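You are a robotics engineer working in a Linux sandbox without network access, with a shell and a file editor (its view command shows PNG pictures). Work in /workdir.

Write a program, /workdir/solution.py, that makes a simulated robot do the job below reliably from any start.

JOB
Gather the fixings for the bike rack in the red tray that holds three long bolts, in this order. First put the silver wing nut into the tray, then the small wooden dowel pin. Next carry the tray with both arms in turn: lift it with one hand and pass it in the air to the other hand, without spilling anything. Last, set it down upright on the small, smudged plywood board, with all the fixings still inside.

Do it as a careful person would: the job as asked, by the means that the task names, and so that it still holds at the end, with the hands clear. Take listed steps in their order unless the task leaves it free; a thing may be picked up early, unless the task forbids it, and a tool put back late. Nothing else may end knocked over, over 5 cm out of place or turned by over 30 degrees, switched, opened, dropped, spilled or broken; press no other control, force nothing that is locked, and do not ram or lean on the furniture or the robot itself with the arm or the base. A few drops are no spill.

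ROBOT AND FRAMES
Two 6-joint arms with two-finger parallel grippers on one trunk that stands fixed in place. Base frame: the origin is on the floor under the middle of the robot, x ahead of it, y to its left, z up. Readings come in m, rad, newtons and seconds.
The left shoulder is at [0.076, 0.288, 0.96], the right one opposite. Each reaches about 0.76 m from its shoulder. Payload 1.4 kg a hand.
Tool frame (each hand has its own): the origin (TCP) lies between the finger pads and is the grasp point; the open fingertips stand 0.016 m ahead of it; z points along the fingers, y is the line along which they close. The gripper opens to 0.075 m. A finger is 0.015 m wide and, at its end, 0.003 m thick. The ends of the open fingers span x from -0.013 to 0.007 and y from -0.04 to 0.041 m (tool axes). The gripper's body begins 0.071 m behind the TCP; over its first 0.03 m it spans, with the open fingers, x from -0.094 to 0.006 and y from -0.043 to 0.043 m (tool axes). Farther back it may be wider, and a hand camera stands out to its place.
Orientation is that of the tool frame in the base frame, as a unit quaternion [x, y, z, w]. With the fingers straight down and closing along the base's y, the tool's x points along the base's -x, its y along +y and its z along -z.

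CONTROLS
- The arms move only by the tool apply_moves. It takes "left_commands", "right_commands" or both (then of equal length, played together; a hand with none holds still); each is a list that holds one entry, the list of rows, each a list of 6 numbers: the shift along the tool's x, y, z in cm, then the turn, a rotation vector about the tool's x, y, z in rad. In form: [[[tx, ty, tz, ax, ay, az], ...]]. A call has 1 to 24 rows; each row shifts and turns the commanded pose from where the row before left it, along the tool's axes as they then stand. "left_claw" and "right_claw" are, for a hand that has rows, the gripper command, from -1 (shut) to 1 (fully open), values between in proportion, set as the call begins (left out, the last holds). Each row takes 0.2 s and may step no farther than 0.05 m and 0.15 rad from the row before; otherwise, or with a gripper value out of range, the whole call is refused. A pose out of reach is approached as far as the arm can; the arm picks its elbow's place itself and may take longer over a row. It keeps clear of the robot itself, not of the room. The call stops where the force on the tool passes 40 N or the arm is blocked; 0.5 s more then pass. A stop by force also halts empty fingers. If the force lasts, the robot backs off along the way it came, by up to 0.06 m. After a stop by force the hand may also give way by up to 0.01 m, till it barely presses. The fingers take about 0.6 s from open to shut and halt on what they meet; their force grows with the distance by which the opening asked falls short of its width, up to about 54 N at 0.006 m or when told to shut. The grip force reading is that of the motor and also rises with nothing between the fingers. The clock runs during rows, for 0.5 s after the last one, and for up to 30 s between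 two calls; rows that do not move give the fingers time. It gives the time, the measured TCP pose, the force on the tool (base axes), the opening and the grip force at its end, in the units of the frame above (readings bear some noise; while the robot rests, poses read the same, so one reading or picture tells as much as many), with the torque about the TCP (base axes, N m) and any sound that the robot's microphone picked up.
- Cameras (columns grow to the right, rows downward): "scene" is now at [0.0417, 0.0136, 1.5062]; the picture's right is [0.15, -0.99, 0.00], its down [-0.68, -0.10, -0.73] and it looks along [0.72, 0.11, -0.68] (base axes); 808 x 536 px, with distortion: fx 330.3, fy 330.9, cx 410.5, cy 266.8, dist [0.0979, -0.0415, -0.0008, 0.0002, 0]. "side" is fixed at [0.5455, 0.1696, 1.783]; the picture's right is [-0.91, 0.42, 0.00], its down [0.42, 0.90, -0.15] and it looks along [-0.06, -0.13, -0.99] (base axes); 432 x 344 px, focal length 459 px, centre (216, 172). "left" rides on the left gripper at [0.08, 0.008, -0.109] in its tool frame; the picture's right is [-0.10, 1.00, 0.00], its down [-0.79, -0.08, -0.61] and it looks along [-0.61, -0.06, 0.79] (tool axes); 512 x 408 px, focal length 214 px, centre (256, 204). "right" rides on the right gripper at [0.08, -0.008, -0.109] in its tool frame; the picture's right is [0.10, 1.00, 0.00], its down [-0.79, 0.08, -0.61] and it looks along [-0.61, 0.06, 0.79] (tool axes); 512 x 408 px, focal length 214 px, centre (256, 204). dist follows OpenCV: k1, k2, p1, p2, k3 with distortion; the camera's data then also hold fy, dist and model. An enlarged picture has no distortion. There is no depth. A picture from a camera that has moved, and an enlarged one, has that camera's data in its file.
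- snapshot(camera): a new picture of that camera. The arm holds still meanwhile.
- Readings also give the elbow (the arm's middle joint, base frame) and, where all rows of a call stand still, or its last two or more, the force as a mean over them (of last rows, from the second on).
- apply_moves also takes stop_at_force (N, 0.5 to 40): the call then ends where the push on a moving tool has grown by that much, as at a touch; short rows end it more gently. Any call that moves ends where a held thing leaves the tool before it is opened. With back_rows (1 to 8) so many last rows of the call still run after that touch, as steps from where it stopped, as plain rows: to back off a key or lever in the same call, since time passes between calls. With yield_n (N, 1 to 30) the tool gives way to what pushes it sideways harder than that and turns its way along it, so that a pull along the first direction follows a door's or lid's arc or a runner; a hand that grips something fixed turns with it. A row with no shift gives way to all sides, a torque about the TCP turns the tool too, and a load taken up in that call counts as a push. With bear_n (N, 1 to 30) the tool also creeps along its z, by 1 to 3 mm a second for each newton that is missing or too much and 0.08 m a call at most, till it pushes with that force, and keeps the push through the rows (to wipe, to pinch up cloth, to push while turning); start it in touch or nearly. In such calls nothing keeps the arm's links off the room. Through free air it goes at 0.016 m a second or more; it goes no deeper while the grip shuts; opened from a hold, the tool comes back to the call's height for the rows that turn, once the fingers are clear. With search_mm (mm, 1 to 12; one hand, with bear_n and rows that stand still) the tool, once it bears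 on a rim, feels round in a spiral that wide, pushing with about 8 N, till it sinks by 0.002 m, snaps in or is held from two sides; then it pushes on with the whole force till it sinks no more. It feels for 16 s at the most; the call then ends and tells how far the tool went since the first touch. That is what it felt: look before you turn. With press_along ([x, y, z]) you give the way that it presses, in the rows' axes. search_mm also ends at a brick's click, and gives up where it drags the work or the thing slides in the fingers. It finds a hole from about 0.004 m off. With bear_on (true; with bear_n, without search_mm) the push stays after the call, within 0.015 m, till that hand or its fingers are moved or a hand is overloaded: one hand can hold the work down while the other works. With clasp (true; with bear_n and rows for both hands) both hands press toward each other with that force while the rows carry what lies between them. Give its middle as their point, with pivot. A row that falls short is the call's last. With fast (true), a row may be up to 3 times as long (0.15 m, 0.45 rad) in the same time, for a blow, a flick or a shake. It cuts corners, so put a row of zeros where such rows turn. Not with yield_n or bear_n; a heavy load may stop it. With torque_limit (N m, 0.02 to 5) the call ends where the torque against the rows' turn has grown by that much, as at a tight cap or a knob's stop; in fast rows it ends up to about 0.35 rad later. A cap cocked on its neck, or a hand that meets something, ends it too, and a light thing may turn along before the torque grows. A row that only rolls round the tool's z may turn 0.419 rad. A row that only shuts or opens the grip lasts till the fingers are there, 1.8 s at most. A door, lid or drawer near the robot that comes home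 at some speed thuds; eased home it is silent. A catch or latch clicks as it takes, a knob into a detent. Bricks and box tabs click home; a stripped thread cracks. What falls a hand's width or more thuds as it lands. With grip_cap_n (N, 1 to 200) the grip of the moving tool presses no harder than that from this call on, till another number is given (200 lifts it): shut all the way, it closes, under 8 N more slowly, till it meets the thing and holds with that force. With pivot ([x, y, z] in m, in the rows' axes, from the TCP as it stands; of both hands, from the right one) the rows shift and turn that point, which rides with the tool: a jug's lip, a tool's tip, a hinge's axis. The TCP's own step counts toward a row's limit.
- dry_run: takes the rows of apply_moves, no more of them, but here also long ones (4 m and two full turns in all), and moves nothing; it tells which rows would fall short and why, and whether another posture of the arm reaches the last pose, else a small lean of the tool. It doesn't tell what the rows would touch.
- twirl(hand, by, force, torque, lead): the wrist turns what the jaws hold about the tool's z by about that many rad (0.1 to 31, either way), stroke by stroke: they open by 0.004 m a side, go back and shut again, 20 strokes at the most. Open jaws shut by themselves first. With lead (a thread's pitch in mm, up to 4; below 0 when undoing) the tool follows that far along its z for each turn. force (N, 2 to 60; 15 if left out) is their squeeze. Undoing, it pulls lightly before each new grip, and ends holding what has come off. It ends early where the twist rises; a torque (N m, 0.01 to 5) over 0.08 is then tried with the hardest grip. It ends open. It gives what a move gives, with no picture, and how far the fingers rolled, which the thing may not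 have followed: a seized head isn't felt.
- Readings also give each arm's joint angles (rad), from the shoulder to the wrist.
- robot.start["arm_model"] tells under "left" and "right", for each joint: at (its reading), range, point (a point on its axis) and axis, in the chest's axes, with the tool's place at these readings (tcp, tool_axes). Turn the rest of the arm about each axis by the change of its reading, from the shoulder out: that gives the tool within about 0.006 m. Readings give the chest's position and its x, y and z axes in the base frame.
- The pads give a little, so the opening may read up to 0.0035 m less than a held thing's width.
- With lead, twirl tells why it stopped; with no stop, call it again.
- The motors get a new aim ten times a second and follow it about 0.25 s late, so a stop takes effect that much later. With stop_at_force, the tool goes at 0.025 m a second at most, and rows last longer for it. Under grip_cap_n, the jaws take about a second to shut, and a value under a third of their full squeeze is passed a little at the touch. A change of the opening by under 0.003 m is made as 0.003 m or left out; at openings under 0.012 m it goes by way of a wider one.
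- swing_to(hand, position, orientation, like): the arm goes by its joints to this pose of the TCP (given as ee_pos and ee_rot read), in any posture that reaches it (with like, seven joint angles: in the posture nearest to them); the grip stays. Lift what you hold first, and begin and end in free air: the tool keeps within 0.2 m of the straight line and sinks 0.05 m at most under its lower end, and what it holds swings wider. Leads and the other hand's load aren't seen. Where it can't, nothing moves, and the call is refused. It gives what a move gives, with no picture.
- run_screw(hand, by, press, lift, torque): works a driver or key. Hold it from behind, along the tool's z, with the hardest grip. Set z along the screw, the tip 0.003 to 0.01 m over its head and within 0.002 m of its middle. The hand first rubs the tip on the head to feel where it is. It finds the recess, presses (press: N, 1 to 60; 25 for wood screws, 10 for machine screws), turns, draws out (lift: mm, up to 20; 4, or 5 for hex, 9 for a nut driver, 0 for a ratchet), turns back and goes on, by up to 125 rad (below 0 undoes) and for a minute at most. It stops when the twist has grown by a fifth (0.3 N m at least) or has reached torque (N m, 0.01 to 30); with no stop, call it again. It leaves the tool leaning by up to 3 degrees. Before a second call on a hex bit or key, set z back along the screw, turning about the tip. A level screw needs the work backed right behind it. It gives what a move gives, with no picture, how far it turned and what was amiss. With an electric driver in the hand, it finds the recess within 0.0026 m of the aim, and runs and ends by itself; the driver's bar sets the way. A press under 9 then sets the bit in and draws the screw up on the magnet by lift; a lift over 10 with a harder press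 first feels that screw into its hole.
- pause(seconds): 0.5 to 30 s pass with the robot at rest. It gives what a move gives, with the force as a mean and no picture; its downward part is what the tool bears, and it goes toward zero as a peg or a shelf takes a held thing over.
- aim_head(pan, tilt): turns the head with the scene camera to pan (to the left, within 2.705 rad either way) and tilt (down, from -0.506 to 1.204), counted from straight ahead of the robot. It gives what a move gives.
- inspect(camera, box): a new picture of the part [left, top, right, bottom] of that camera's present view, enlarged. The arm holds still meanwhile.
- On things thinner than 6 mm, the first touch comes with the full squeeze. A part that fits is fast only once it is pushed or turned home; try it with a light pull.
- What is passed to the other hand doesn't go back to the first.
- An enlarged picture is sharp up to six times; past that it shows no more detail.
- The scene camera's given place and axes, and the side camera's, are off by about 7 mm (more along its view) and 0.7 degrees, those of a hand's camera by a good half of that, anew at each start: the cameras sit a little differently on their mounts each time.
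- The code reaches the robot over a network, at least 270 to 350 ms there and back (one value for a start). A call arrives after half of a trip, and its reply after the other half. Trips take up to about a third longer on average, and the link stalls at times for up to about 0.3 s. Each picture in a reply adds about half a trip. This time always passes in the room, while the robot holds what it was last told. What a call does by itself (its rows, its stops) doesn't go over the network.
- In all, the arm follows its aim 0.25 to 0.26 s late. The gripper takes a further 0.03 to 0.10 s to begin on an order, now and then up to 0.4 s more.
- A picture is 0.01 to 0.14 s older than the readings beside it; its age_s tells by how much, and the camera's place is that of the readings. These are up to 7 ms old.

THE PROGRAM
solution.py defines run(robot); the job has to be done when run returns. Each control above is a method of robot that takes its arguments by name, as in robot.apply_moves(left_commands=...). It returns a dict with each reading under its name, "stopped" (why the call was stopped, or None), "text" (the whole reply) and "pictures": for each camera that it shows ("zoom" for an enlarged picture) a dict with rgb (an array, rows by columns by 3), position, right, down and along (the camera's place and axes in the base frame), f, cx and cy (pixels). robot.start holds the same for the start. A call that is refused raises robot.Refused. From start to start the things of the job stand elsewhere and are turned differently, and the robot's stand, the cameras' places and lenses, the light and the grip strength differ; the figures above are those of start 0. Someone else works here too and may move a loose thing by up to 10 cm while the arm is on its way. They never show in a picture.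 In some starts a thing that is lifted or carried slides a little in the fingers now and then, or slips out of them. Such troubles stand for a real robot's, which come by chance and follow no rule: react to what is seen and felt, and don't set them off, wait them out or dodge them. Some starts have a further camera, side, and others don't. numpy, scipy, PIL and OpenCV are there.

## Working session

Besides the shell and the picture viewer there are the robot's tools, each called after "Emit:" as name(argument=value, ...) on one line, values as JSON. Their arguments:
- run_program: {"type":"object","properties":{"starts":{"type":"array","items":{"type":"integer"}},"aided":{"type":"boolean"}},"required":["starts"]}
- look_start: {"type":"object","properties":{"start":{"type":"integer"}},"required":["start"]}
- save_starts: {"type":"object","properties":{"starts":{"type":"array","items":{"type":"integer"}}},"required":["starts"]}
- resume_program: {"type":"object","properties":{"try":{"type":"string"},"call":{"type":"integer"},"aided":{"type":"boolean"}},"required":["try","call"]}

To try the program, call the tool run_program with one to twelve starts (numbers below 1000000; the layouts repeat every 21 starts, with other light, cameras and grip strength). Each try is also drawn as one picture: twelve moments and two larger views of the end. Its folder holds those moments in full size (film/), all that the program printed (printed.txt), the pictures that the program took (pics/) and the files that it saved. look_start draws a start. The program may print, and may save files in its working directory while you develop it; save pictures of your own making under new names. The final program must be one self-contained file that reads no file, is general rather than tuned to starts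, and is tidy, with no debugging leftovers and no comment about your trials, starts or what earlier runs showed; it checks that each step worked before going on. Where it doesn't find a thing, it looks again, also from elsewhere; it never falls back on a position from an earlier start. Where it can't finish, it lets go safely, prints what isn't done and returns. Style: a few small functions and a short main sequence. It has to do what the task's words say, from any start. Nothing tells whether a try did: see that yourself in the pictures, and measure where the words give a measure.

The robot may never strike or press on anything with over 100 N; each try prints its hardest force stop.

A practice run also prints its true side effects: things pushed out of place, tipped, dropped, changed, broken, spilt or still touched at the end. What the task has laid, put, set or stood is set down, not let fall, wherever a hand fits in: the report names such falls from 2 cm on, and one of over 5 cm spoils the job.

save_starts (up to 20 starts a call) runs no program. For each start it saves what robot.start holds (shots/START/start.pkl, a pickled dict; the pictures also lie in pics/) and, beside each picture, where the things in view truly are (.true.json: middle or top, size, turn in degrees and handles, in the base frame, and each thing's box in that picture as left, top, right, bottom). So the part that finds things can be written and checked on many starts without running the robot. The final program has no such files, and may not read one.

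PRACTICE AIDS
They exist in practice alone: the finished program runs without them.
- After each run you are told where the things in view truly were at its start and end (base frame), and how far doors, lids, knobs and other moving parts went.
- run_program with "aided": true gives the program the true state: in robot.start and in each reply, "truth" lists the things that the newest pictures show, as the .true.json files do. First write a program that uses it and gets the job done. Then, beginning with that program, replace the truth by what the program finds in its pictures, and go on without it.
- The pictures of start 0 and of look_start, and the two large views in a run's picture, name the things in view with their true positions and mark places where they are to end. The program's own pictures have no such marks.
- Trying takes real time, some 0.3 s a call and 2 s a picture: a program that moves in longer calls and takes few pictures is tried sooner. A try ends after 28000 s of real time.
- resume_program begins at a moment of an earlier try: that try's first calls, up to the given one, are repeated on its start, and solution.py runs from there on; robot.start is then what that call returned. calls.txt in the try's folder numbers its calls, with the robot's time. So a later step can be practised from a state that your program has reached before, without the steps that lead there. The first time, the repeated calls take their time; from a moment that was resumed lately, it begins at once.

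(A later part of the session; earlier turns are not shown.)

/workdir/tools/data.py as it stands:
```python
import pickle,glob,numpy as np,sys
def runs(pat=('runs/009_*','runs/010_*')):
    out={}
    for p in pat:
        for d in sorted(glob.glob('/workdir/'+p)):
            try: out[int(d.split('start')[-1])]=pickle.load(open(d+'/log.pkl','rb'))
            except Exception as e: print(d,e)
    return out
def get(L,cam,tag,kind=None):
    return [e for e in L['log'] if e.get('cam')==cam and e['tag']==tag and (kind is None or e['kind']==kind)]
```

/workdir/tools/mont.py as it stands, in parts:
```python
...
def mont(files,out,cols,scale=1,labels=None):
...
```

View /workdir/view/a.png

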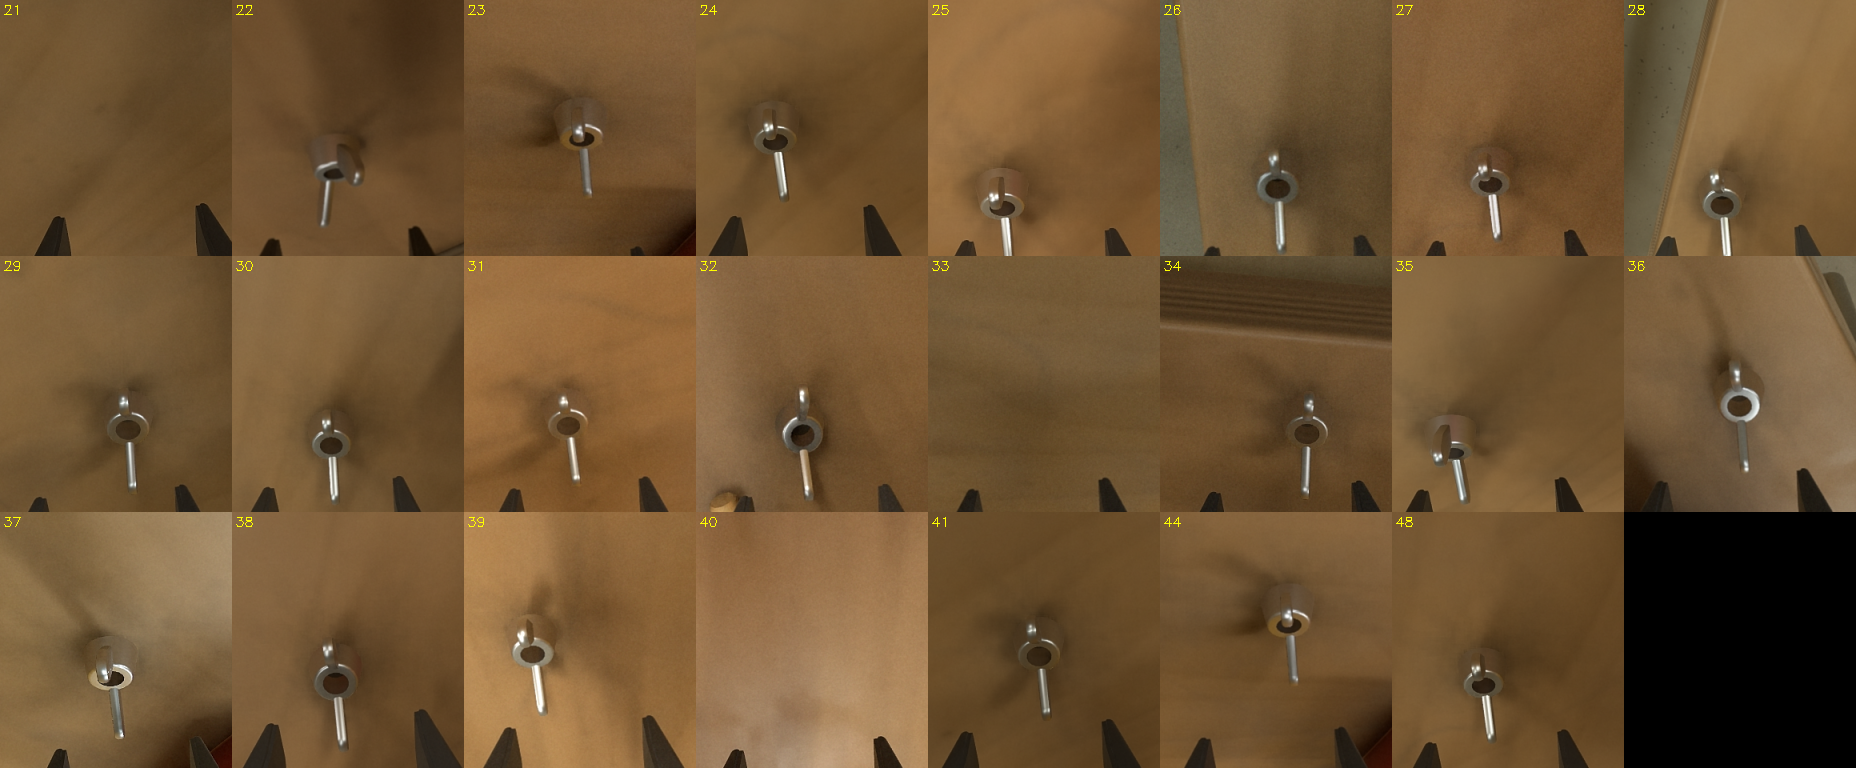

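View /workdir/view/b.png

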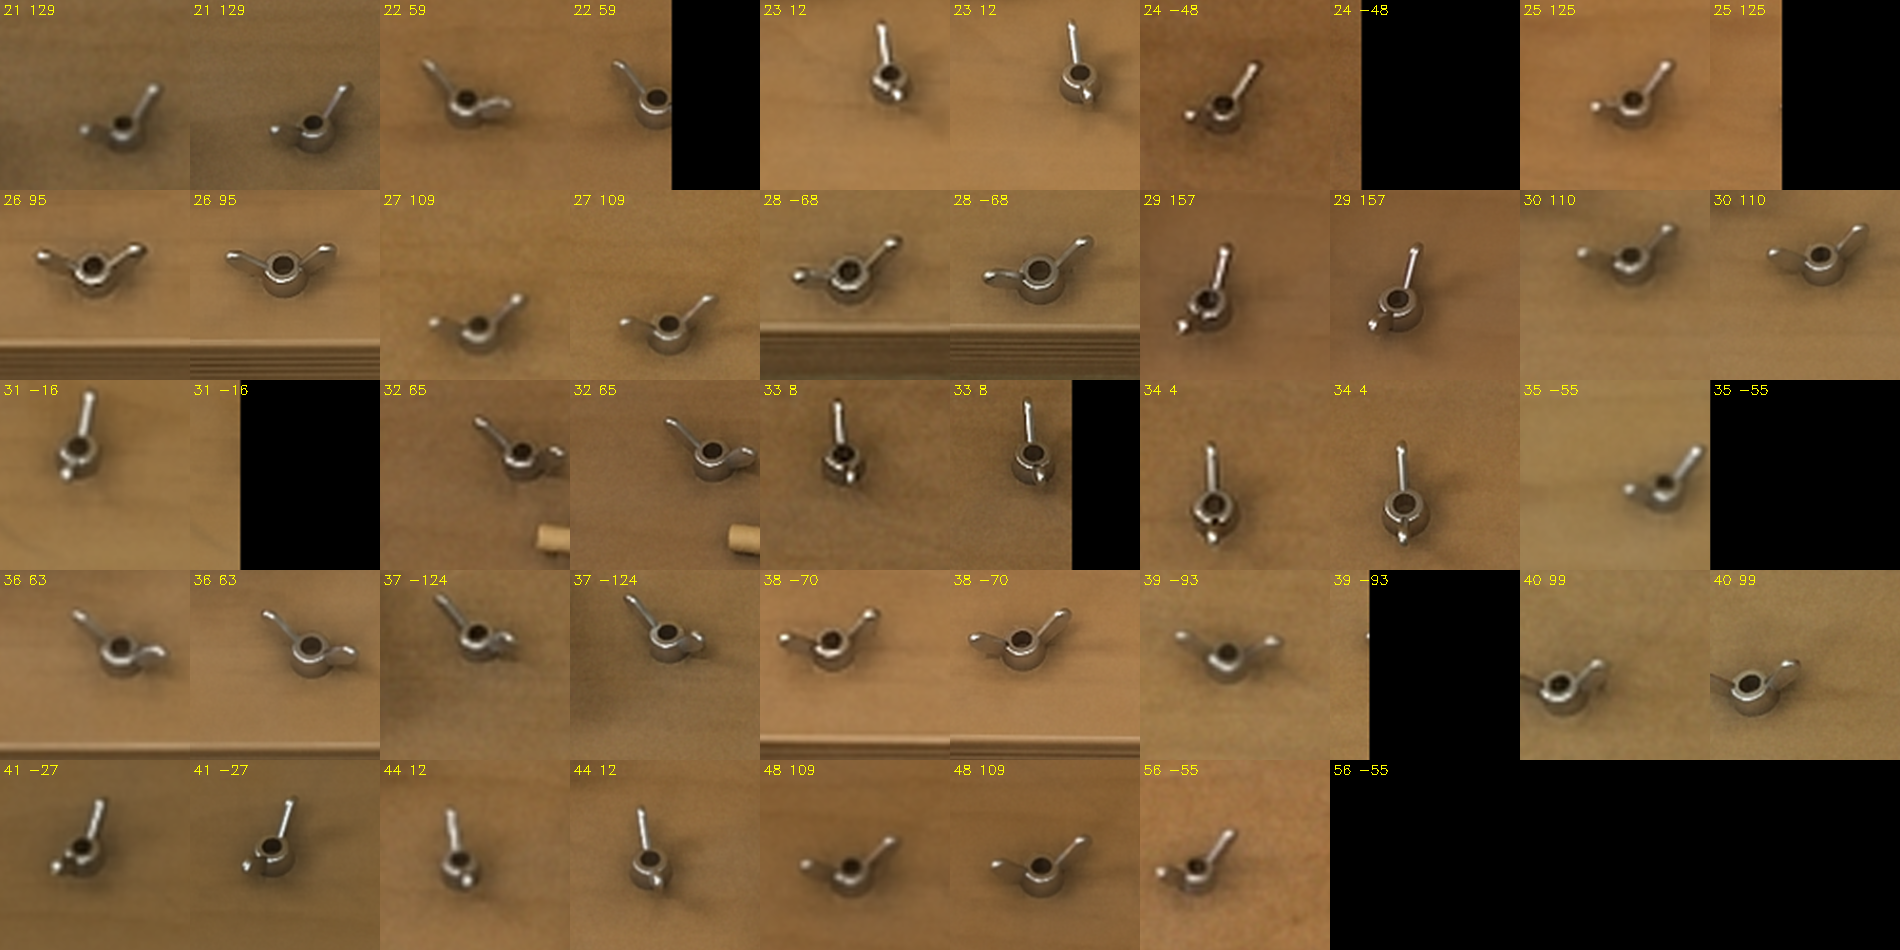

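```bash
cd /workdir; cat > tools/t_feat.py <<'EOF'
import sys; sys.path[:0]=['tools','dev']
from data import *; from mont import mont
from kin import *
exec(open('dev/vis0.py').read())
R=runs()
ims=[];lab=[]
def col(x,lo,hi): return cv2.applyColorMap((np.clip((x-lo)/(hi-lo),0,1)*255).astype(np.uint8),cv2.COLORMAP_TURBO)
for k in (21,24,35,38,41,56):
    p=get(R[k],'scene','all')[0]['pic']; f=cv2.GaussianBlur(p['rgb'].astype(np.float32),(0,0),1.0)+4
    L=np.log(f); med=np.median(L[150:330,100:700].reshape(-1,3),0); D=L-med
    print(k,np.exp(med).round())
    for x,lo,hi in((D[...,1]-D[...,0],-.25,.25),(D[...,2]-D[...,0],-.6,.6),(D[...,1],-.6,.6)):
        ims.append(col(x,lo,hi)[60:420]); lab.append(str(k))
mont(ims,'view/a.png',3,0.75,lab)
EOF
python3 tools/t_feat.py
```

```text
21 [125.  97.  62.]
24 [135.  93.  53.]
35 [158. 127.  80.]
38 [159. 117.  72.]
41 [126.  97.  58.]
56 [161. 116.  72.]
```

View /workdir/view/a.png

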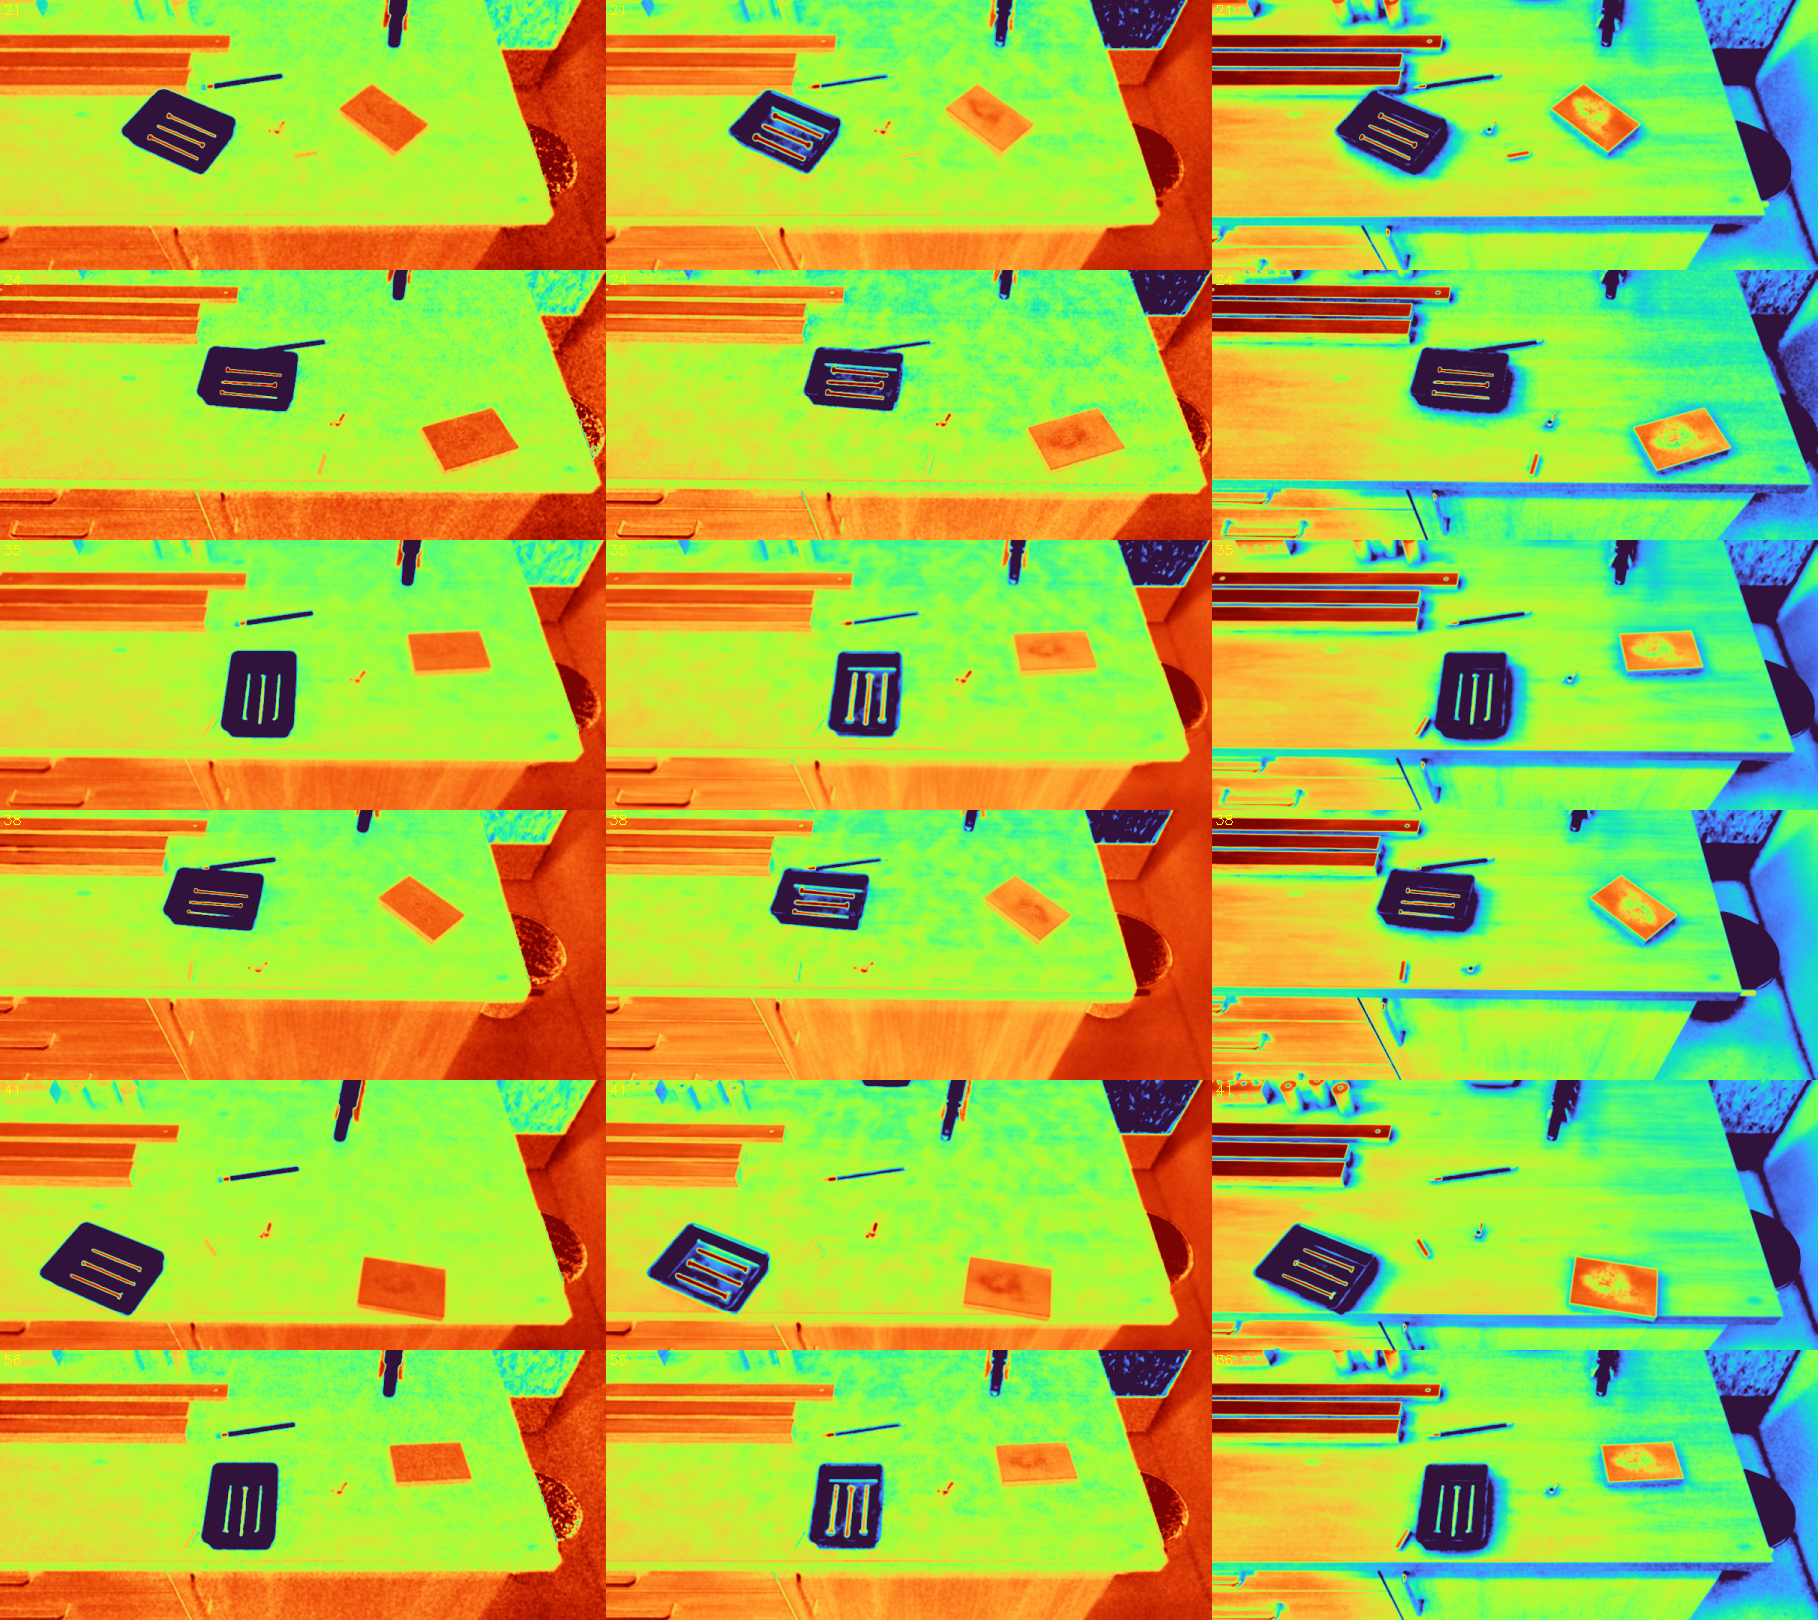

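```bash
mkdir -p /workdir/src; cd /workdir; cat > src/1_head.py <<'EOF'
"""Put the wing nut and the dowel pin into the red tray, hand the tray over in the air, set it on the board."""
from collections import namedtuple

import cv2
import numpy as np
from scipy.optimize import least_squares
from scipy.spatial.transform import Rotation

UP = np.array([0.0, 0.0, 1.0])
BENCH = 0.762
WORK_MIDDLE, WORK_HALF = np.array([0.56, 0.0, BENCH]), np.array([0.23, 0.49])


# ---------------------------------------------------------------- geometry

def unit(v):
    return v / np.linalg.norm(v, axis=-1, keepdims=True)


def dot(a, b):
    return np.sum(a * b, axis=-1)


def wrap(angle, period=2 * np.pi):
    return (angle + period / 2) % period - period / 2


def grid(*axes):
    """All combinations of the given values, one flat array per axis."""
    return [a.ravel() for a in np.meshgrid(*axes, indexing="ij")]


def points(x, y, z):
    return np.stack(np.broadcast_arrays(x, y, z), -1).astype(float)


def turn(vector):
    vector = np.asarray(vector, float)
    return Rotation.from_rotvec(vector.reshape(-1, 3)).as_matrix().reshape(vector.shape + (3,))


def frame(position=(0, 0, 0), axes=np.eye(3)):
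    position, axes = np.asarray(position, float), np.asarray(axes, float)
    pose = np.zeros(np.broadcast_shapes(position.shape[:-1], axes.shape[:-2]) + (4, 4))
    pose[..., :3, :3], pose[..., :3, 3], pose[..., 3, 3] = axes, position, 1
    return pose


def carry(pose, local):
    return local @ np.swapaxes(pose[..., :3, :3], -1, -2) + pose[..., None, :3, 3]


def raised(pose, height):
    return frame(height * UP) @ pose


def yaw_of(pose):
    return np.arctan2(pose[1, 0], pose[0, 0])


def rectangle(length, width, z, count=6, radius=0.0):
    """Points round a level rectangle: evenly along its sides, or on its corners if those are rounded."""
    if radius:
        arc = np.linspace(0, np.pi / 2, count)
        quarter = points(length / 2 - radius * (1 - np.cos(arc)), width / 2 - radius * (1 - np.sin(arc)), z)
    else:
        along = (np.arange(count) + 0.5) / count / 2
        quarter = np.r_[points(length * along, width / 2, z), points(length / 2, width * along, z)]
    return mirrored(quarter)


def mirrored(quarter):
    return np.unique(np.concatenate([np.multiply(quarter, [x, y, 1]) for x, y in zip(*grid([1, -1], [1, -1]))]), axis=0)
EOF
cat > src/2_vision.py <<'EOF'


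# ---------------------------------------------------------------- seeing

# tone: weights of log R, G, B that make the thing stand out; contrast: by how much; on, off: points on and beside it.
Kind = namedtuple("Kind", "name size tone contrast step on off")
TRAY = Kind("red tray", (0.16, 0.11, 0.04), (1, -1, 0), 0.5, 0.006,
            rectangle(0.145, 0.095, 0.033, 3), rectangle(0.2, 0.15, 0.025, 3))
BOARD = Kind("plywood board", (0.14, 0.09, 0.018), (-1, 1.3, 0), 0.2, 0.005,
             rectangle(0.131, 0.081, 0.018, 4), rectangle(0.149, 0.099, 0.018, 4))
NUT = Kind("wing nut", (0.038, 0.012, 0.019), (-1, 0, 1.2), 0.5, 0.0015,
           mirrored([(4.4, 0, 10), (3.1, 3.1, 10), (0, 4.4, 10), (8, 0, 12.5), (11, 0, 15), (14, 0, 17), (17, 0, 18)]) / 1000,
           mirrored([(0, 0, 10), (0, 9, 8), (6, 8, 8), (11, 5, 14), (16, 5, 16), (23, 0, 18)]) / 1000)
DOWEL = Kind("dowel pin", (0.04, 0.01, 0.01), (1, 1, -1), 0.5, 0.0015,
             mirrored([(0, 0, 7), (6, 2, 7), (12, 0, 7), (17, 2, 7)]) / 1000,
             mirrored([(0, 8, 6), (9, 8, 6), (17, 8, 6), (24, 2.5, 6), (24, 0, 6)]) / 1000)
TRAY_HULL = np.r_[rectangle(0.164, 0.114, 0.04, 4, 0.009), rectangle(0.164, 0.114, 0.037, 4, 0.009),
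                  rectangle(0.148, 0.098, 0.001, 4, 0.009)]


class View:
    """A picture with the camera's place, which correction can move."""

    def __init__(self, picture, correction=np.eye(4)):
        axes = np.array([picture["right"], picture["down"], picture["along"]]).T
        self.pose = correction @ frame(picture["position"], Rotation.from_matrix(axes).as_matrix())
        f, cx, cy = picture["f"], picture["cx"] - 0.5, picture["cy"] - 0.5
        self.matrix = np.array([[f, 0, cx], [0, f, cy], [0, 0, 1]]) @ np.linalg.inv(self.pose)[:3]
        self.log = np.log(cv2.GaussianBlur(picture["rgb"].astype(np.float32), (0, 0), 0.8) + 4)

    def pixel(self, spots):
        seen = spots @ self.matrix[:, :3].T + self.matrix[:, 3]
        return seen[..., :2] / np.maximum(seen[..., 2:], 1e-3)

    def tone(self, weights):
        return self.log @ np.float32(weights)

    def from_above(self, image, middle, half, step):
        """The image on a level grid round middle; x runs down the rows, y along them."""
        count = np.round(np.broadcast_to(half, 2) / step).astype(int)
        x, y, z = middle - np.r_[count * step, 0]
        warp = self.matrix @ np.array([[0, step, x], [step, 0, y], [0, 0, z], [0, 0, 1]])
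        return cv2.warpPerspective(image, warp, tuple(2 * count[::-1] + 1), borderMode=cv2.BORDER_REPLICATE,
                                   flags=cv2.INTER_LINEAR | cv2.WARP_INVERSE_MAP)


def match(view, kind, middle, half, step, yaws):
    """Correlation of the kind's pattern with the picture, for each yaw and each place of a level grid."""
    image = view.tone(kind.tone)
    image -= np.median(view.from_above(image, middle, np.maximum(half, kind.size[0]), 4 * kind.step))
    image = np.clip(image / kind.contrast, -0.5, 1.5)
    pattern = np.r_[np.ones(len(kind.on)), np.zeros(len(kind.off))]
    pattern = np.float32((pattern - pattern.mean()) / pattern.std() / len(pattern))
    scores = []
    for yaw in yaws:
        spots = carry(frame(middle, turn(yaw * UP)), np.r_[kind.on, kind.off])
        values = np.array([view.from_above(image, spot, half, step) for spot in spots])
        scores.append(np.tensordot(pattern, values, 1) / np.sqrt(values.var(0) + 0.02))
    return np.array(scores)


def search(view, kind, middle, half, allowed=1.0):
    """Score and pose of the best match on the level of middle, within half of it."""
    step, yaws = kind.step, np.arange(0, np.pi, np.pi / 18)
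    for _ in range(2):
        scores = match(view, kind, middle, half, step, yaws) * allowed
        best, *cell = np.unravel_index(scores.argmax(), scores.shape)
        middle, yaw = middle + np.r_[(cell - np.array(scores.shape[1:]) // 2) * step, 0], yaws[best]
        half, step, yaws, allowed = 2 * step, step / 4, yaw + np.linspace(-0.15, 0.15, 11), 1.0
    return scores.max(), frame(middle, turn(yaw * UP))
EOF
cat > tools/t_find.py <<'EOF'
import sys,time; sys.path[:0]=['tools']
from data import *; from mont import mont
exec(open('src/1_head.py').read()+open('src/2_vision.py').read())
R=runs()
names={'bolt tray':TRAY,'rough plywood blank':BOARD,'wing nut':NUT,'dowel pin':DOWEL}
def one(k):
    e=get(R[k],'scene','all')[0]; T={t['name']:t for t in get(R[k],'scene','full')[0]['truth']}; v=View(e['pic']); s='%d'%k
    for n,K in names.items():
        t0=time.time()
        S=match(v,K,WORK_MIDDLE,WORK_HALF,K.step,np.arange(0,np.pi,np.pi/18)).max(0)
        c=np.array(T[n]['centre'][:2]); X,Y=np.meshgrid(*[(np.arange(m)-m//2)*K.step for m in S.shape],indexing='ij'); X+=WORK_MIDDLE[0]
        near=np.hypot(X-c[0],Y-c[1])<(0.035 if K.size[0]<.1 else .08)
        i=np.where(near,-1,S).argmax()
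        sc,P=search(v,K,np.r_[c,BENCH],0.03)
        s+=' | %.2f %.2f(%.2f,%5.2f) %3d %3d %3d'%(S[near].max(),S.flat[i],X.flat[i]-c[0],Y.flat[i]-c[1],*(1000*(P[:2,3]-c)),np.degrees(wrap(yaw_of(P)-np.radians(T[n]['yaw']),np.pi)))
    return s+' %.1fs'%(time.time()-t0)
from multiprocessing import Pool
cv2.setNumThreads(1)
for s in Pool(4).map(one,list(R)): print(s)
EOF
nproc; time python3 tools/t_find.py
```

```text
2
21 | 0.96 0.48(-0.12,-0.57) -13  -9   0 | 0.89 0.68(0.11, 0.44) -12  -7   0 | 0.55 0.70(-0.07, 0.14) -13 -10   0 | 0.87 0.70(-0.03, 0.17) -11 -10   0 4.2s
22 | 0.98 0.46(-0.13,-0.54)   0   4   0 | 0.89 0.67(0.11, 0.58)   0   5   0 | 0.63 0.69(0.01, 0.26)  -1   2   0 | 0.88 0.71(0.08,-0.07)   0   7   0 4.7s
23 | 0.90 0.45(0.01,-0.09)  19  -4  -1 | 0.87 0.51(-0.02,-0.14)  10 -13   0 | 0.84 0.69(-0.13, 0.37)   9 -12  -5 | 0.88 0.66(0.11,-0.16)  13 -10   0 4.9s
24 | 0.88 0.53(-0.16,-0.51)   6  -4  -1 | 0.95 0.53(-0.05, 0.33)  -7   8   0 | 0.69 0.71(-0.16, 0.47)  -4   4   0 | 0.84 0.69(-0.06, 0.46)  -1   5   0 4.0s
25 | 0.94 0.48(-0.09,-0.51)  -3  -7   0 | 0.94 0.69(0.25, 0.44)   0  -8   0 | 0.69 0.69(-0.16, 0.48)  -1  -5   0 | 0.93 0.73(0.05, 0.03)  -1  -5   1 4.6s
26 | 0.97 0.45(-0.10,-0.56)  13   9   0 | 0.96 0.66(0.18, 0.50)  10   1  -1 | 0.71 0.70(-0.07, 0.32)   8   1  -1 | 0.82 0.71(0.12,-0.21)   9   3   0 4.5s
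27 | 0.98 0.50(-0.06,-0.06) -16   0   3 | 0.97 0.73(0.16, 0.40) -18   1   1 | 0.64 0.70(0.00, 0.16) -16   0   0 | 0.92 0.71(0.05, 0.04) -14  -1   0 4.9s
28 | 0.97 0.48(-0.10,-0.48)  10   1  -2 | 0.97 0.70(0.22, 0.57)   6   0   2 | 0.82 0.70(0.18, 0.07)   5   2  -1 | 0.89 0.71(0.09, 0.01)   7   4   1 4.8s
29 | 0.98 0.52(-0.05,-0.57)  -1   9   0 | 0.94 0.68(0.19, 0.65)  -8   8   0 | 0.82 0.68(-0.03, 0.16)  -5  10   0 | 0.88 0.71(-0.12, 0.14)  -3   9  -1 4.7s
30 | 0.90 0.46(0.09, 0.00)  21  -4  -1 | 0.96 0.49(-0.10, 0.38)  16  -6   0 | 0.59 0.70(0.09, 0.13)  13  -3  85 | 0.86 0.71(0.15,-0.04)  14  -1   0 4.0s
31 | 0.90 0.51(-0.07,-0.44)  19  16  -1 | 0.93 0.65(0.18, 0.63)  18   3   1 | 0.85 0.69(0.07, 0.19)  11   5   0 | 0.89 0.70(0.07,-0.12)   8  12   1 4.3s
32 | 0.97 0.45(-0.04,-0.08)   9 -13   0 | 0.93 0.68(0.23, 0.40)  12 -15   0 | 0.64 0.70(-0.16, 0.34)  11 -16   1 | 0.91 0.73(0.04, 0.13)  11 -15   0 4.7s
33 | 0.87 0.49(-0.13,-0.62)  21   7   0 | 0.91 0.68(0.27, 0.62)   6   1   0 | 0.78 0.69(-0.15, 0.45)   9   4  -4 | 0.88 0.69(0.14,-0.08)  11  10   1 4.4s
34 | 0.90 0.54(-0.13,-0.61) -10  13  -1 | 0.93 0.52(0.27, 0.61) -15   3  -1 | 0.86 0.60(0.09, 0.25) -10   7  -4 | 0.85 0.70(0.08, 0.08)  -7   7   0 4.2s
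35 | 0.98 0.50(-0.04,-0.49)   3 -21   0 | 0.96 0.67(0.11, 0.52)  -6 -14   0 | 0.57 0.68(-0.19, 0.50)  -3 -17   0 | 0.83 0.75(-0.00,-0.13)   2 -19   0 5.2s
36 | 0.91 0.43(-0.09,-0.58)   9  -1  -1 | 0.91 0.68(0.23, 0.55)  10  -6   0 | 0.75 0.69(-0.08, 0.34)   7  -8  -1 | 0.88 0.67(0.09,-0.11)   7  -7  -1 4.3s
37 | 0.85 0.46(0.07, 0.04)  21   7   0 | 0.83 0.67(0.19, 0.51)  15  -3   0 | 0.68 0.68(-0.19, 0.28)  15   0   0 | 0.87 0.69(-0.12, 0.20)  13   3   1 4.4s
38 | 0.86 0.57(-0.13,-0.48)  19   6   0 | 0.96 0.54(-0.13, 0.49)  11   8  -1 | 0.67 0.67(-0.14, 0.35)  11   9   0 | 0.84 0.66(0.16,-0.09)  15  11   0 5.3s
39 | 0.90 0.47(0.05,-0.08)   7   1  -1 | 0.96 0.66(0.23, 0.65)   2   1   0 | 0.60 0.68(-0.10, 0.51)   5   2  -1 | 0.89 0.73(0.10, 0.18)   6   2   1 4.2s
40 | 0.96 0.47(-0.11,-0.41)   1   7   0 | 0.93 0.65(0.10, 0.58)  -5  12   0 | 0.69 0.65(0.05,-0.15)  -7  18   1 | 0.80 0.72(0.05,-0.30)  -5  22   0 5.2s
41 | 0.98 0.48(-0.03,-0.65)  10   4   1 | 0.96 0.65(0.29, 0.58)   0  10   0 | 0.74 0.70(-0.04, 0.28)   4   6   0 | 0.91 0.72(-0.10, 0.15)   7   6  -1 4.4s
44 | 0.91 0.45(-0.14,-0.56)  -3  14   0 | 0.92 0.48(0.18, 0.47)   1   3   1 | 0.83 0.68(-0.21, 0.33)  -2   5  -2 | 0.88 0.67(0.11,-0.14)  -1   9   0 3.8s
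48 | 0.97 0.46(-0.10,-0.62)  -1   4   0 | 0.96 0.70(0.18, 0.41)  -2   2   0 | 0.63 0.70(-0.16, 0.41)  -4   1   0 | 0.94 0.70(0.12,-0.03)  -4   4   0 4.6s
56 | 0.98 0.49(-0.04,-0.45)  -1  15  -1 | 0.93 0.69(0.11, 0.56)  -7  18   0 | 0.56 0.68(-0.02, 0.21)  -4  15   0 | 0.83 0.77(-0.01,-0.11)   0  11   2 3.9s
real	1m26.180s
user	2m29.477s
sys	0m18.225s
```

```bash
cd /workdir; cat > tools/t_nut.py <<'EOF'
import sys,time; sys.path[:0]=['tools']
from data import *; from mont import mont
exec(open('src/1_head.py').read()+open('src/2_vision.py').read())
R=runs()
def col(x,lo,hi): return cv2.applyColorMap((np.clip((x-lo)/(hi-lo),0,1)*255).astype(np.uint8),cv2.COLORMAP_TURBO)
name,K=(('wing nut',NUT),('dowel pin',DOWEL))[int(sys.argv[1])]
ims=[];lab=[]
for k in map(int,sys.argv[2:]):
    L=R[k]; c0=[t for t in get(L,'scene','full')[0]['truth'] if t['name']==name][0]; c=np.r_[c0['centre'][:2],BENCH]
    es=[get(L,'scene','all')[0],get(L,'scene','tileL' if c[1]>0.05 else 'tileR')[0]]+get(L,'left',name)
    for e in es[:6]+[None]*(6-len(es)):
        if e is None: ims+= [np.zeros((150,150,3),np.uint8)]*2; lab+=['','']; continue
        v=View(e['pic']); sc,P=search(v,K,c,0.035)
        u=v.pixel(P[:3,3]+[0,0,.01]); d=np.linalg.norm(v.pose[:3,3]-P[:3,3]); s=150/(0.055*e['pic']['f']/d*(1 if e['cam']=='scene' else 1.15))
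        M=np.array([[s,0,75-u[0]*s],[0,s,75-u[1]*s]])
        im=cv2.warpAffine(e['pic']['rgb'][...,::-1].copy(),M,(150,150),flags=cv2.INTER_CUBIC)
        t=cv2.warpAffine(v.tone(K.tone),M,(150,150),flags=cv2.INTER_CUBIC); t=col((t-np.median(t))/K.contrast,-.5,1.5)
        for pts,cl in((K.on,(255,255,255)),(K.off,(0,0,0))):
            for q in v.pixel(carry(P,pts))*s+M[:,2]: cv2.circle(t,tuple(int(a) for a in q),1,cl,-1)
        ims+=[im,t]; lab+=['%d %.2f'%(k,sc),'%d %d %d'%(*(1000*(P[:2,3]-c[:2])),np.degrees(wrap(yaw_of(P)-np.radians(c0['yaw']),np.pi)))]
mont(ims,'view/a.png',12,1,lab)
EOF
python3 tools/t_nut.py 0 22 23 24 25 26 30 34 35 36 37 38 44
```

```text
(no output)
```

View /workdir/view/a.png

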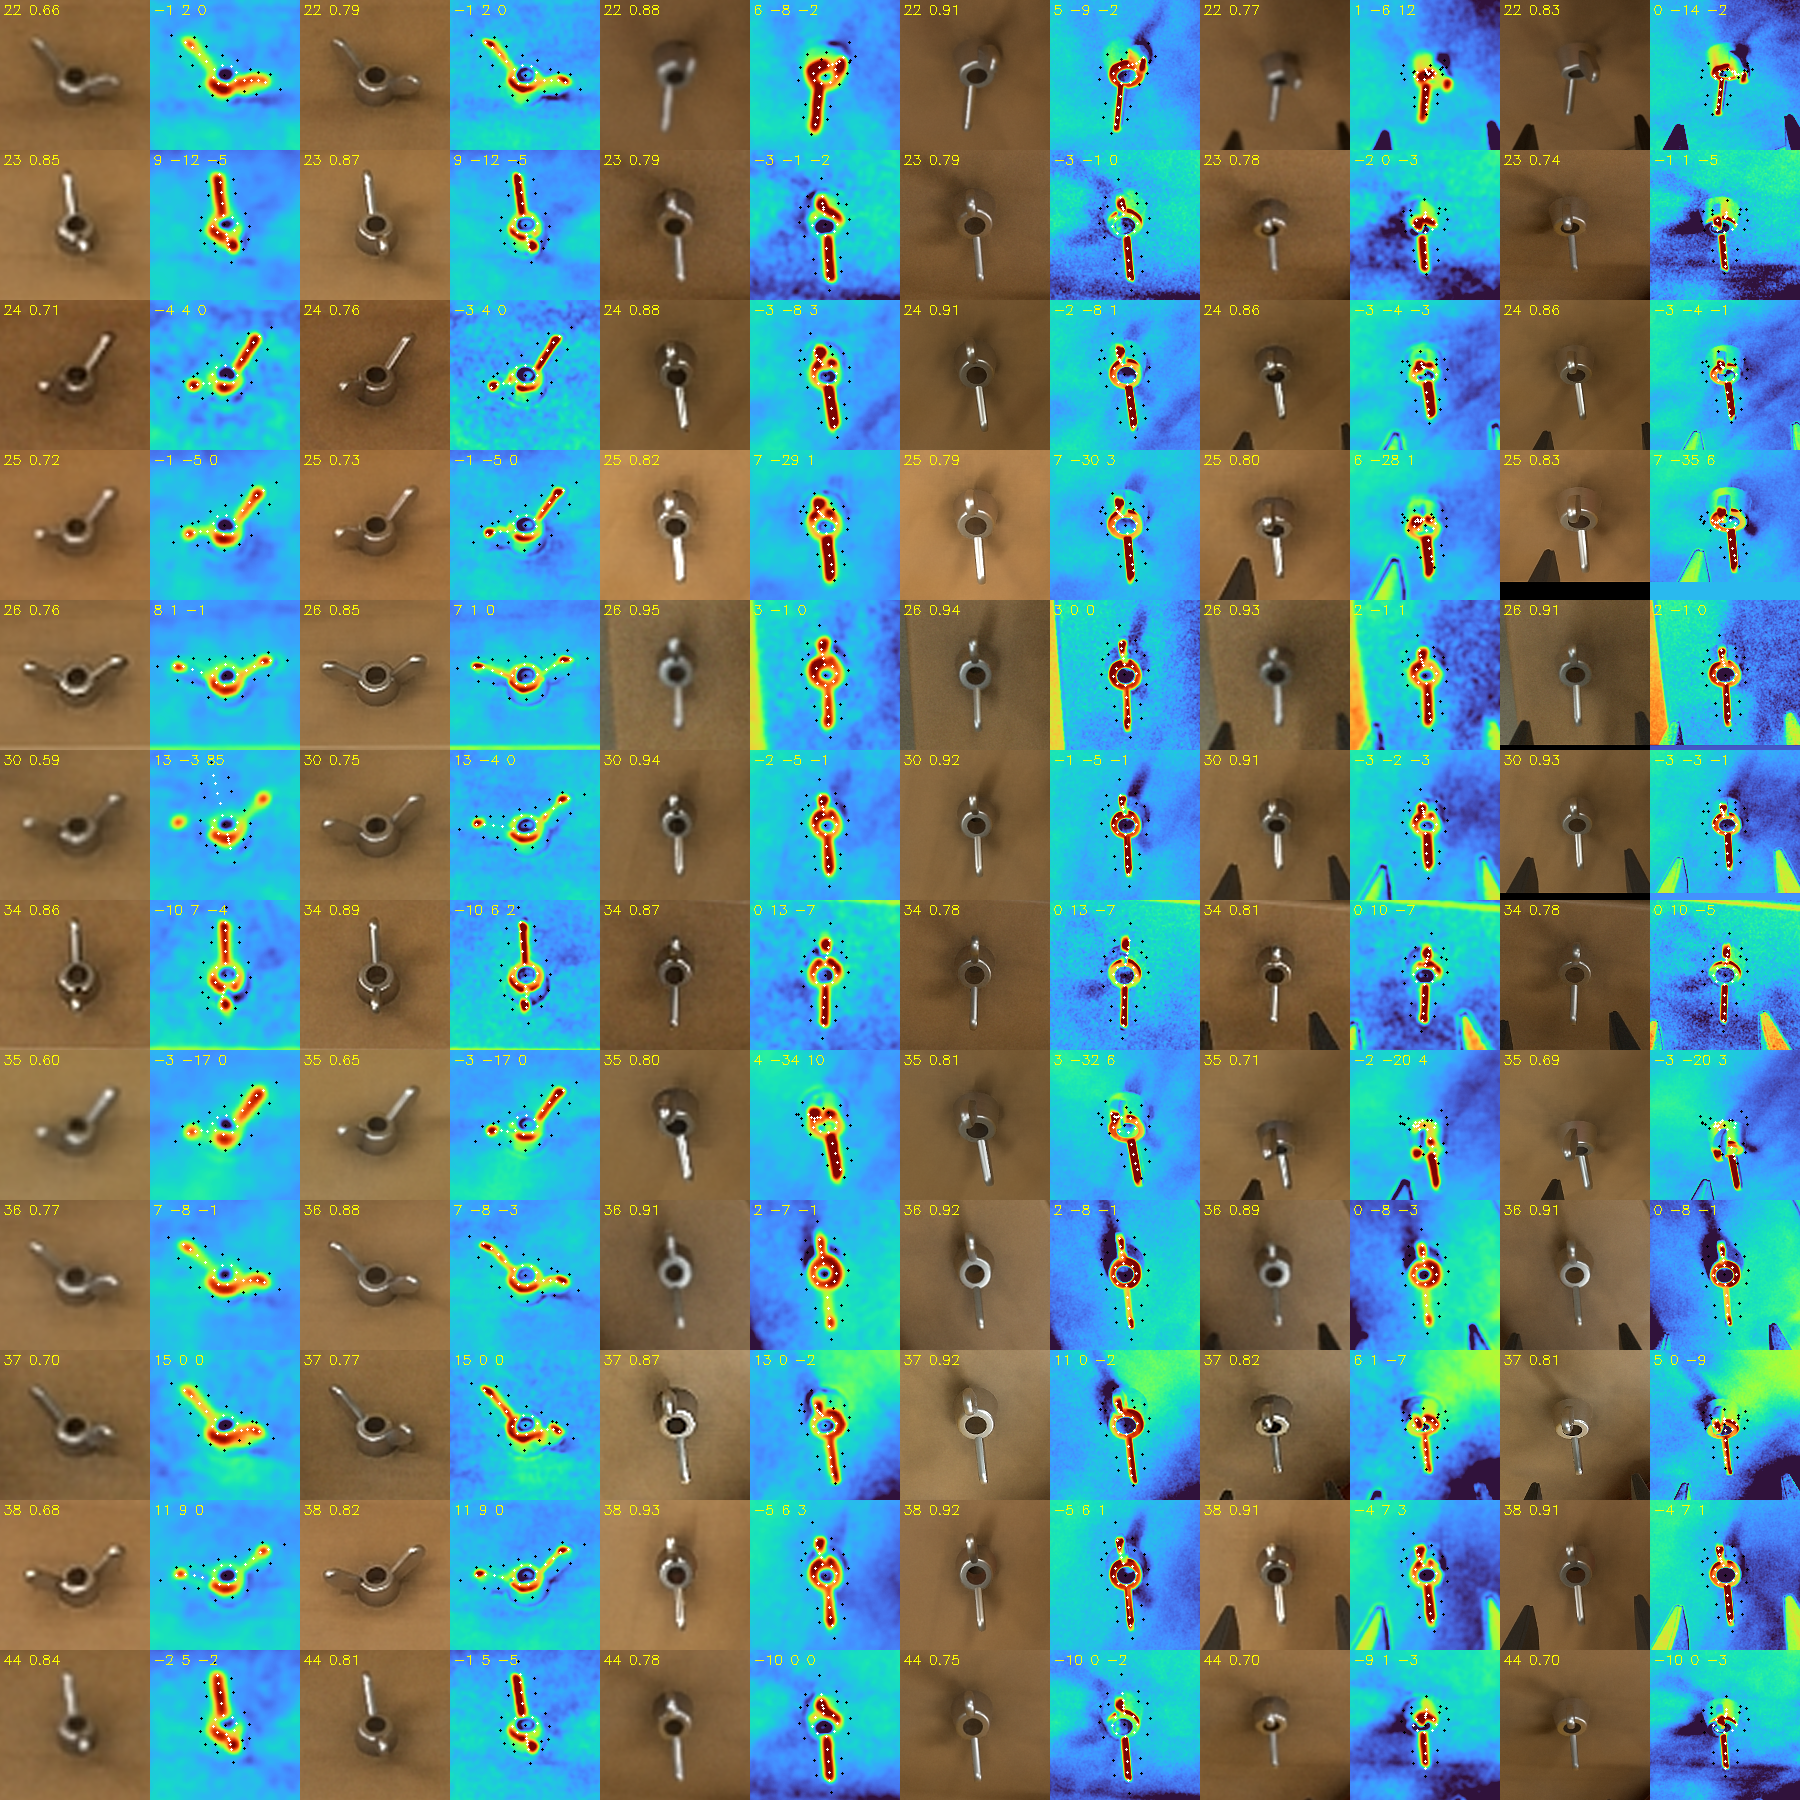

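```bash
cd /workdir; cat > tools/t_tune.py <<'EOF'
import sys,time; sys.path[:0]=['tools']
from data import *; from mont import mont
exec(open('src/1_head.py').read()+open('src/2_vision.py').read())
R=runs()
M=lambda a: mirrored(a)/1000
on1=[(4.4, 0, 10), (3.1, 3.1, 10), (0, 4.4, 10), (8, 0, 12.5), (11, 0, 15), (14, 0, 17), (17, 0, 18)]
on2=[(4.6, 2, 10), (2, 4.6, 10), (0, 5, 9.5), (9, 0, 13), (13, 0, 16), (16, 0, 17.5), (17.5, 0, 18)]
off1=[(0, 0, 10), (0, 9, 8), (6, 8, 8), (11, 5, 14), (16, 5, 16), (23, 0, 18)]
off2=[(0, 0, 10), (0, 11, 8), (10, 8, 12), (16, 6, 16), (23, 0, 18), (27, 0, 18),(21,4,18)]
V={'n0':NUT,'n1':NUT._replace(tone=(-1,0,1),contrast=.3),'n2':NUT._replace(tone=(-1,0,1),contrast=.3,on=M(on2),off=M(off2)),
 'n3':NUT._replace(tone=(-1,0,1.1),contrast=.2,on=M(on2),off=M(off2)),'n4':NUT._replace(tone=(-1,0,1),contrast=.2,on=M(on1),off=M(off2)),
 'd0':DOWEL,'d1':DOWEL._replace(on=M([(0,2.5,7),(8,2.5,7),(16,2.5,7),(17,0,7)]),off=M([(0,9,6),(14,9,6),(25,2,6),(29,2,6)])),
 'd2':DOWEL._replace(tone=(0,1,0),contrast=.4,on=M([(0,2.5,7),(8,2.5,7),(16,2.5,7),(17,0,7)]),off=M([(0,9,6),(14,9,6),(25,2,6),(29,2,6)])),
 'd3':DOWEL._replace(tone=(0,1.5,-.5),contrast=.3,on=M([(0,2,7),(8,2,7),(16,2,7),(17,0,7)]),off=M([(0,9,6),(14,9,6),(25,2,6),(29,2,6)]))}
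def one(k):
    T={t['name']:t for t in get(R[k],'scene','full')[0]['truth']}; out={}
    for key,K in V.items():
        c=np.array(T['wing nut' if key[0]=='n' else 'dowel pin']['centre'][:2]); best=0;false=(0,0,0)
        for tag,mid in(('tileL',[.55,.23,BENCH]),('tileR',[.55,-.17,BENCH])):
            v=View(get(R[k],'scene',tag)[0]['pic']); mid=np.array(mid); half=np.array([.19,.24]); step=.002
            hue=v.from_above(v.tone((-1,1,0)),mid,half,step); bare=cv2.blur(np.float32(abs(hue-np.median(hue[60:]))<.07),(30,30))>.4
            S=match(v,K,mid,half,step,np.arange(0,np.pi,np.pi/15)).max(0)*bare
            X,Y=np.meshgrid(*[(np.arange(m)-m//2)*step+o for m,o in zip(S.shape,mid)],indexing='ij')
            near=np.hypot(X-c[0],Y-c[1])<.045
            i=np.where(near,-1,S).argmax(); false=max(false,(S.flat[i],X.flat[i],Y.flat[i])); best=max(best,np.where(near,S,0).max())
        out[key]=(best,*false)
    return out
from multiprocessing import Pool
cv2.setNumThreads(1)
O=Pool(2).map(one,list(R))
for key in V:
    A=np.array([o[key] for o in O]); w=(A[:,0]-A[:,1]).argsort()[:3]
    print(key,'true min %.2f mean %.2f false max %.2f mean %.2f'%(A[:,0].min(),A[:,0].mean(),A[:,1].max(),A[:,1].mean()),[(list(R)[i],A[i].round(2).tolist()) for i in w])
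EOF
time python3 tools/t_tune.py
```

```text
n0 true min 0.52 mean 0.72 false max 0.67 mean 0.58 [(21, [0.52, 0.55, 0.42, 0.02]), (35, [0.55, 0.55, 0.71, 0.15]), (56, [0.59, 0.58, 0.48, -0.41])]
n1 true min 0.61 mean 0.78 false max 0.69 mean 0.59 [(21, [0.61, 0.58, 0.51, 0.24]), (56, [0.63, 0.59, 0.43, 0.05]), (32, [0.77, 0.69, 0.44, 0.26])]
n2 true min 0.67 mean 0.81 false max 0.64 mean 0.60 [(35, [0.67, 0.59, 0.71, 0.15]), (56, [0.69, 0.6, 0.59, -0.16]), (21, [0.67, 0.58, 0.7, 0.22])]
n3 true min 0.68 mean 0.86 false max 0.71 mean 0.66 [(35, [0.68, 0.66, 0.43, 0.12]), (25, [0.76, 0.71, 0.48, 0.15]), (21, [0.72, 0.67, 0.51, 0.25])]
n4 true min 0.73 mean 0.87 false max 0.71 mean 0.65 [(21, [0.73, 0.63, 0.69, 0.21]), (56, [0.75, 0.65, 0.7, 0.19]), (35, [0.77, 0.66, 0.71, 0.15])]
d0 true min 0.86 mean 0.91 false max 0.75 mean 0.69 [(26, [0.86, 0.73, 0.58, 0.09]), (30, [0.88, 0.72, 0.64, 0.19]), (40, [0.88, 0.71, 0.56, 0.07])]
d1 true min 0.79 mean 0.88 false max 0.77 mean 0.72 [(56, [0.79, 0.73, 0.73, 0.26]), (40, [0.84, 0.77, 0.57, 0.07]), (21, [0.86, 0.76, 0.72, 0.26])]
d2 true min 0.78 mean 0.89 false max 0.79 mean 0.74 [(56, [0.78, 0.76, 0.73, 0.26]), (40, [0.82, 0.76, 0.74, 0.41]), (28, [0.84, 0.77, 0.7, 0.4])]
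d3 true min 0.89 mean 0.94 false max 0.79 mean 0.75 [(56, [0.89, 0.77, 0.73, 0.26]), (40, [0.91, 0.77, 0.74, 0.41]), (28, [0.92, 0.79, 0.7, 0.4])]
real	2m45.684s
user	5m23.172s
sys	0m4.257s
```

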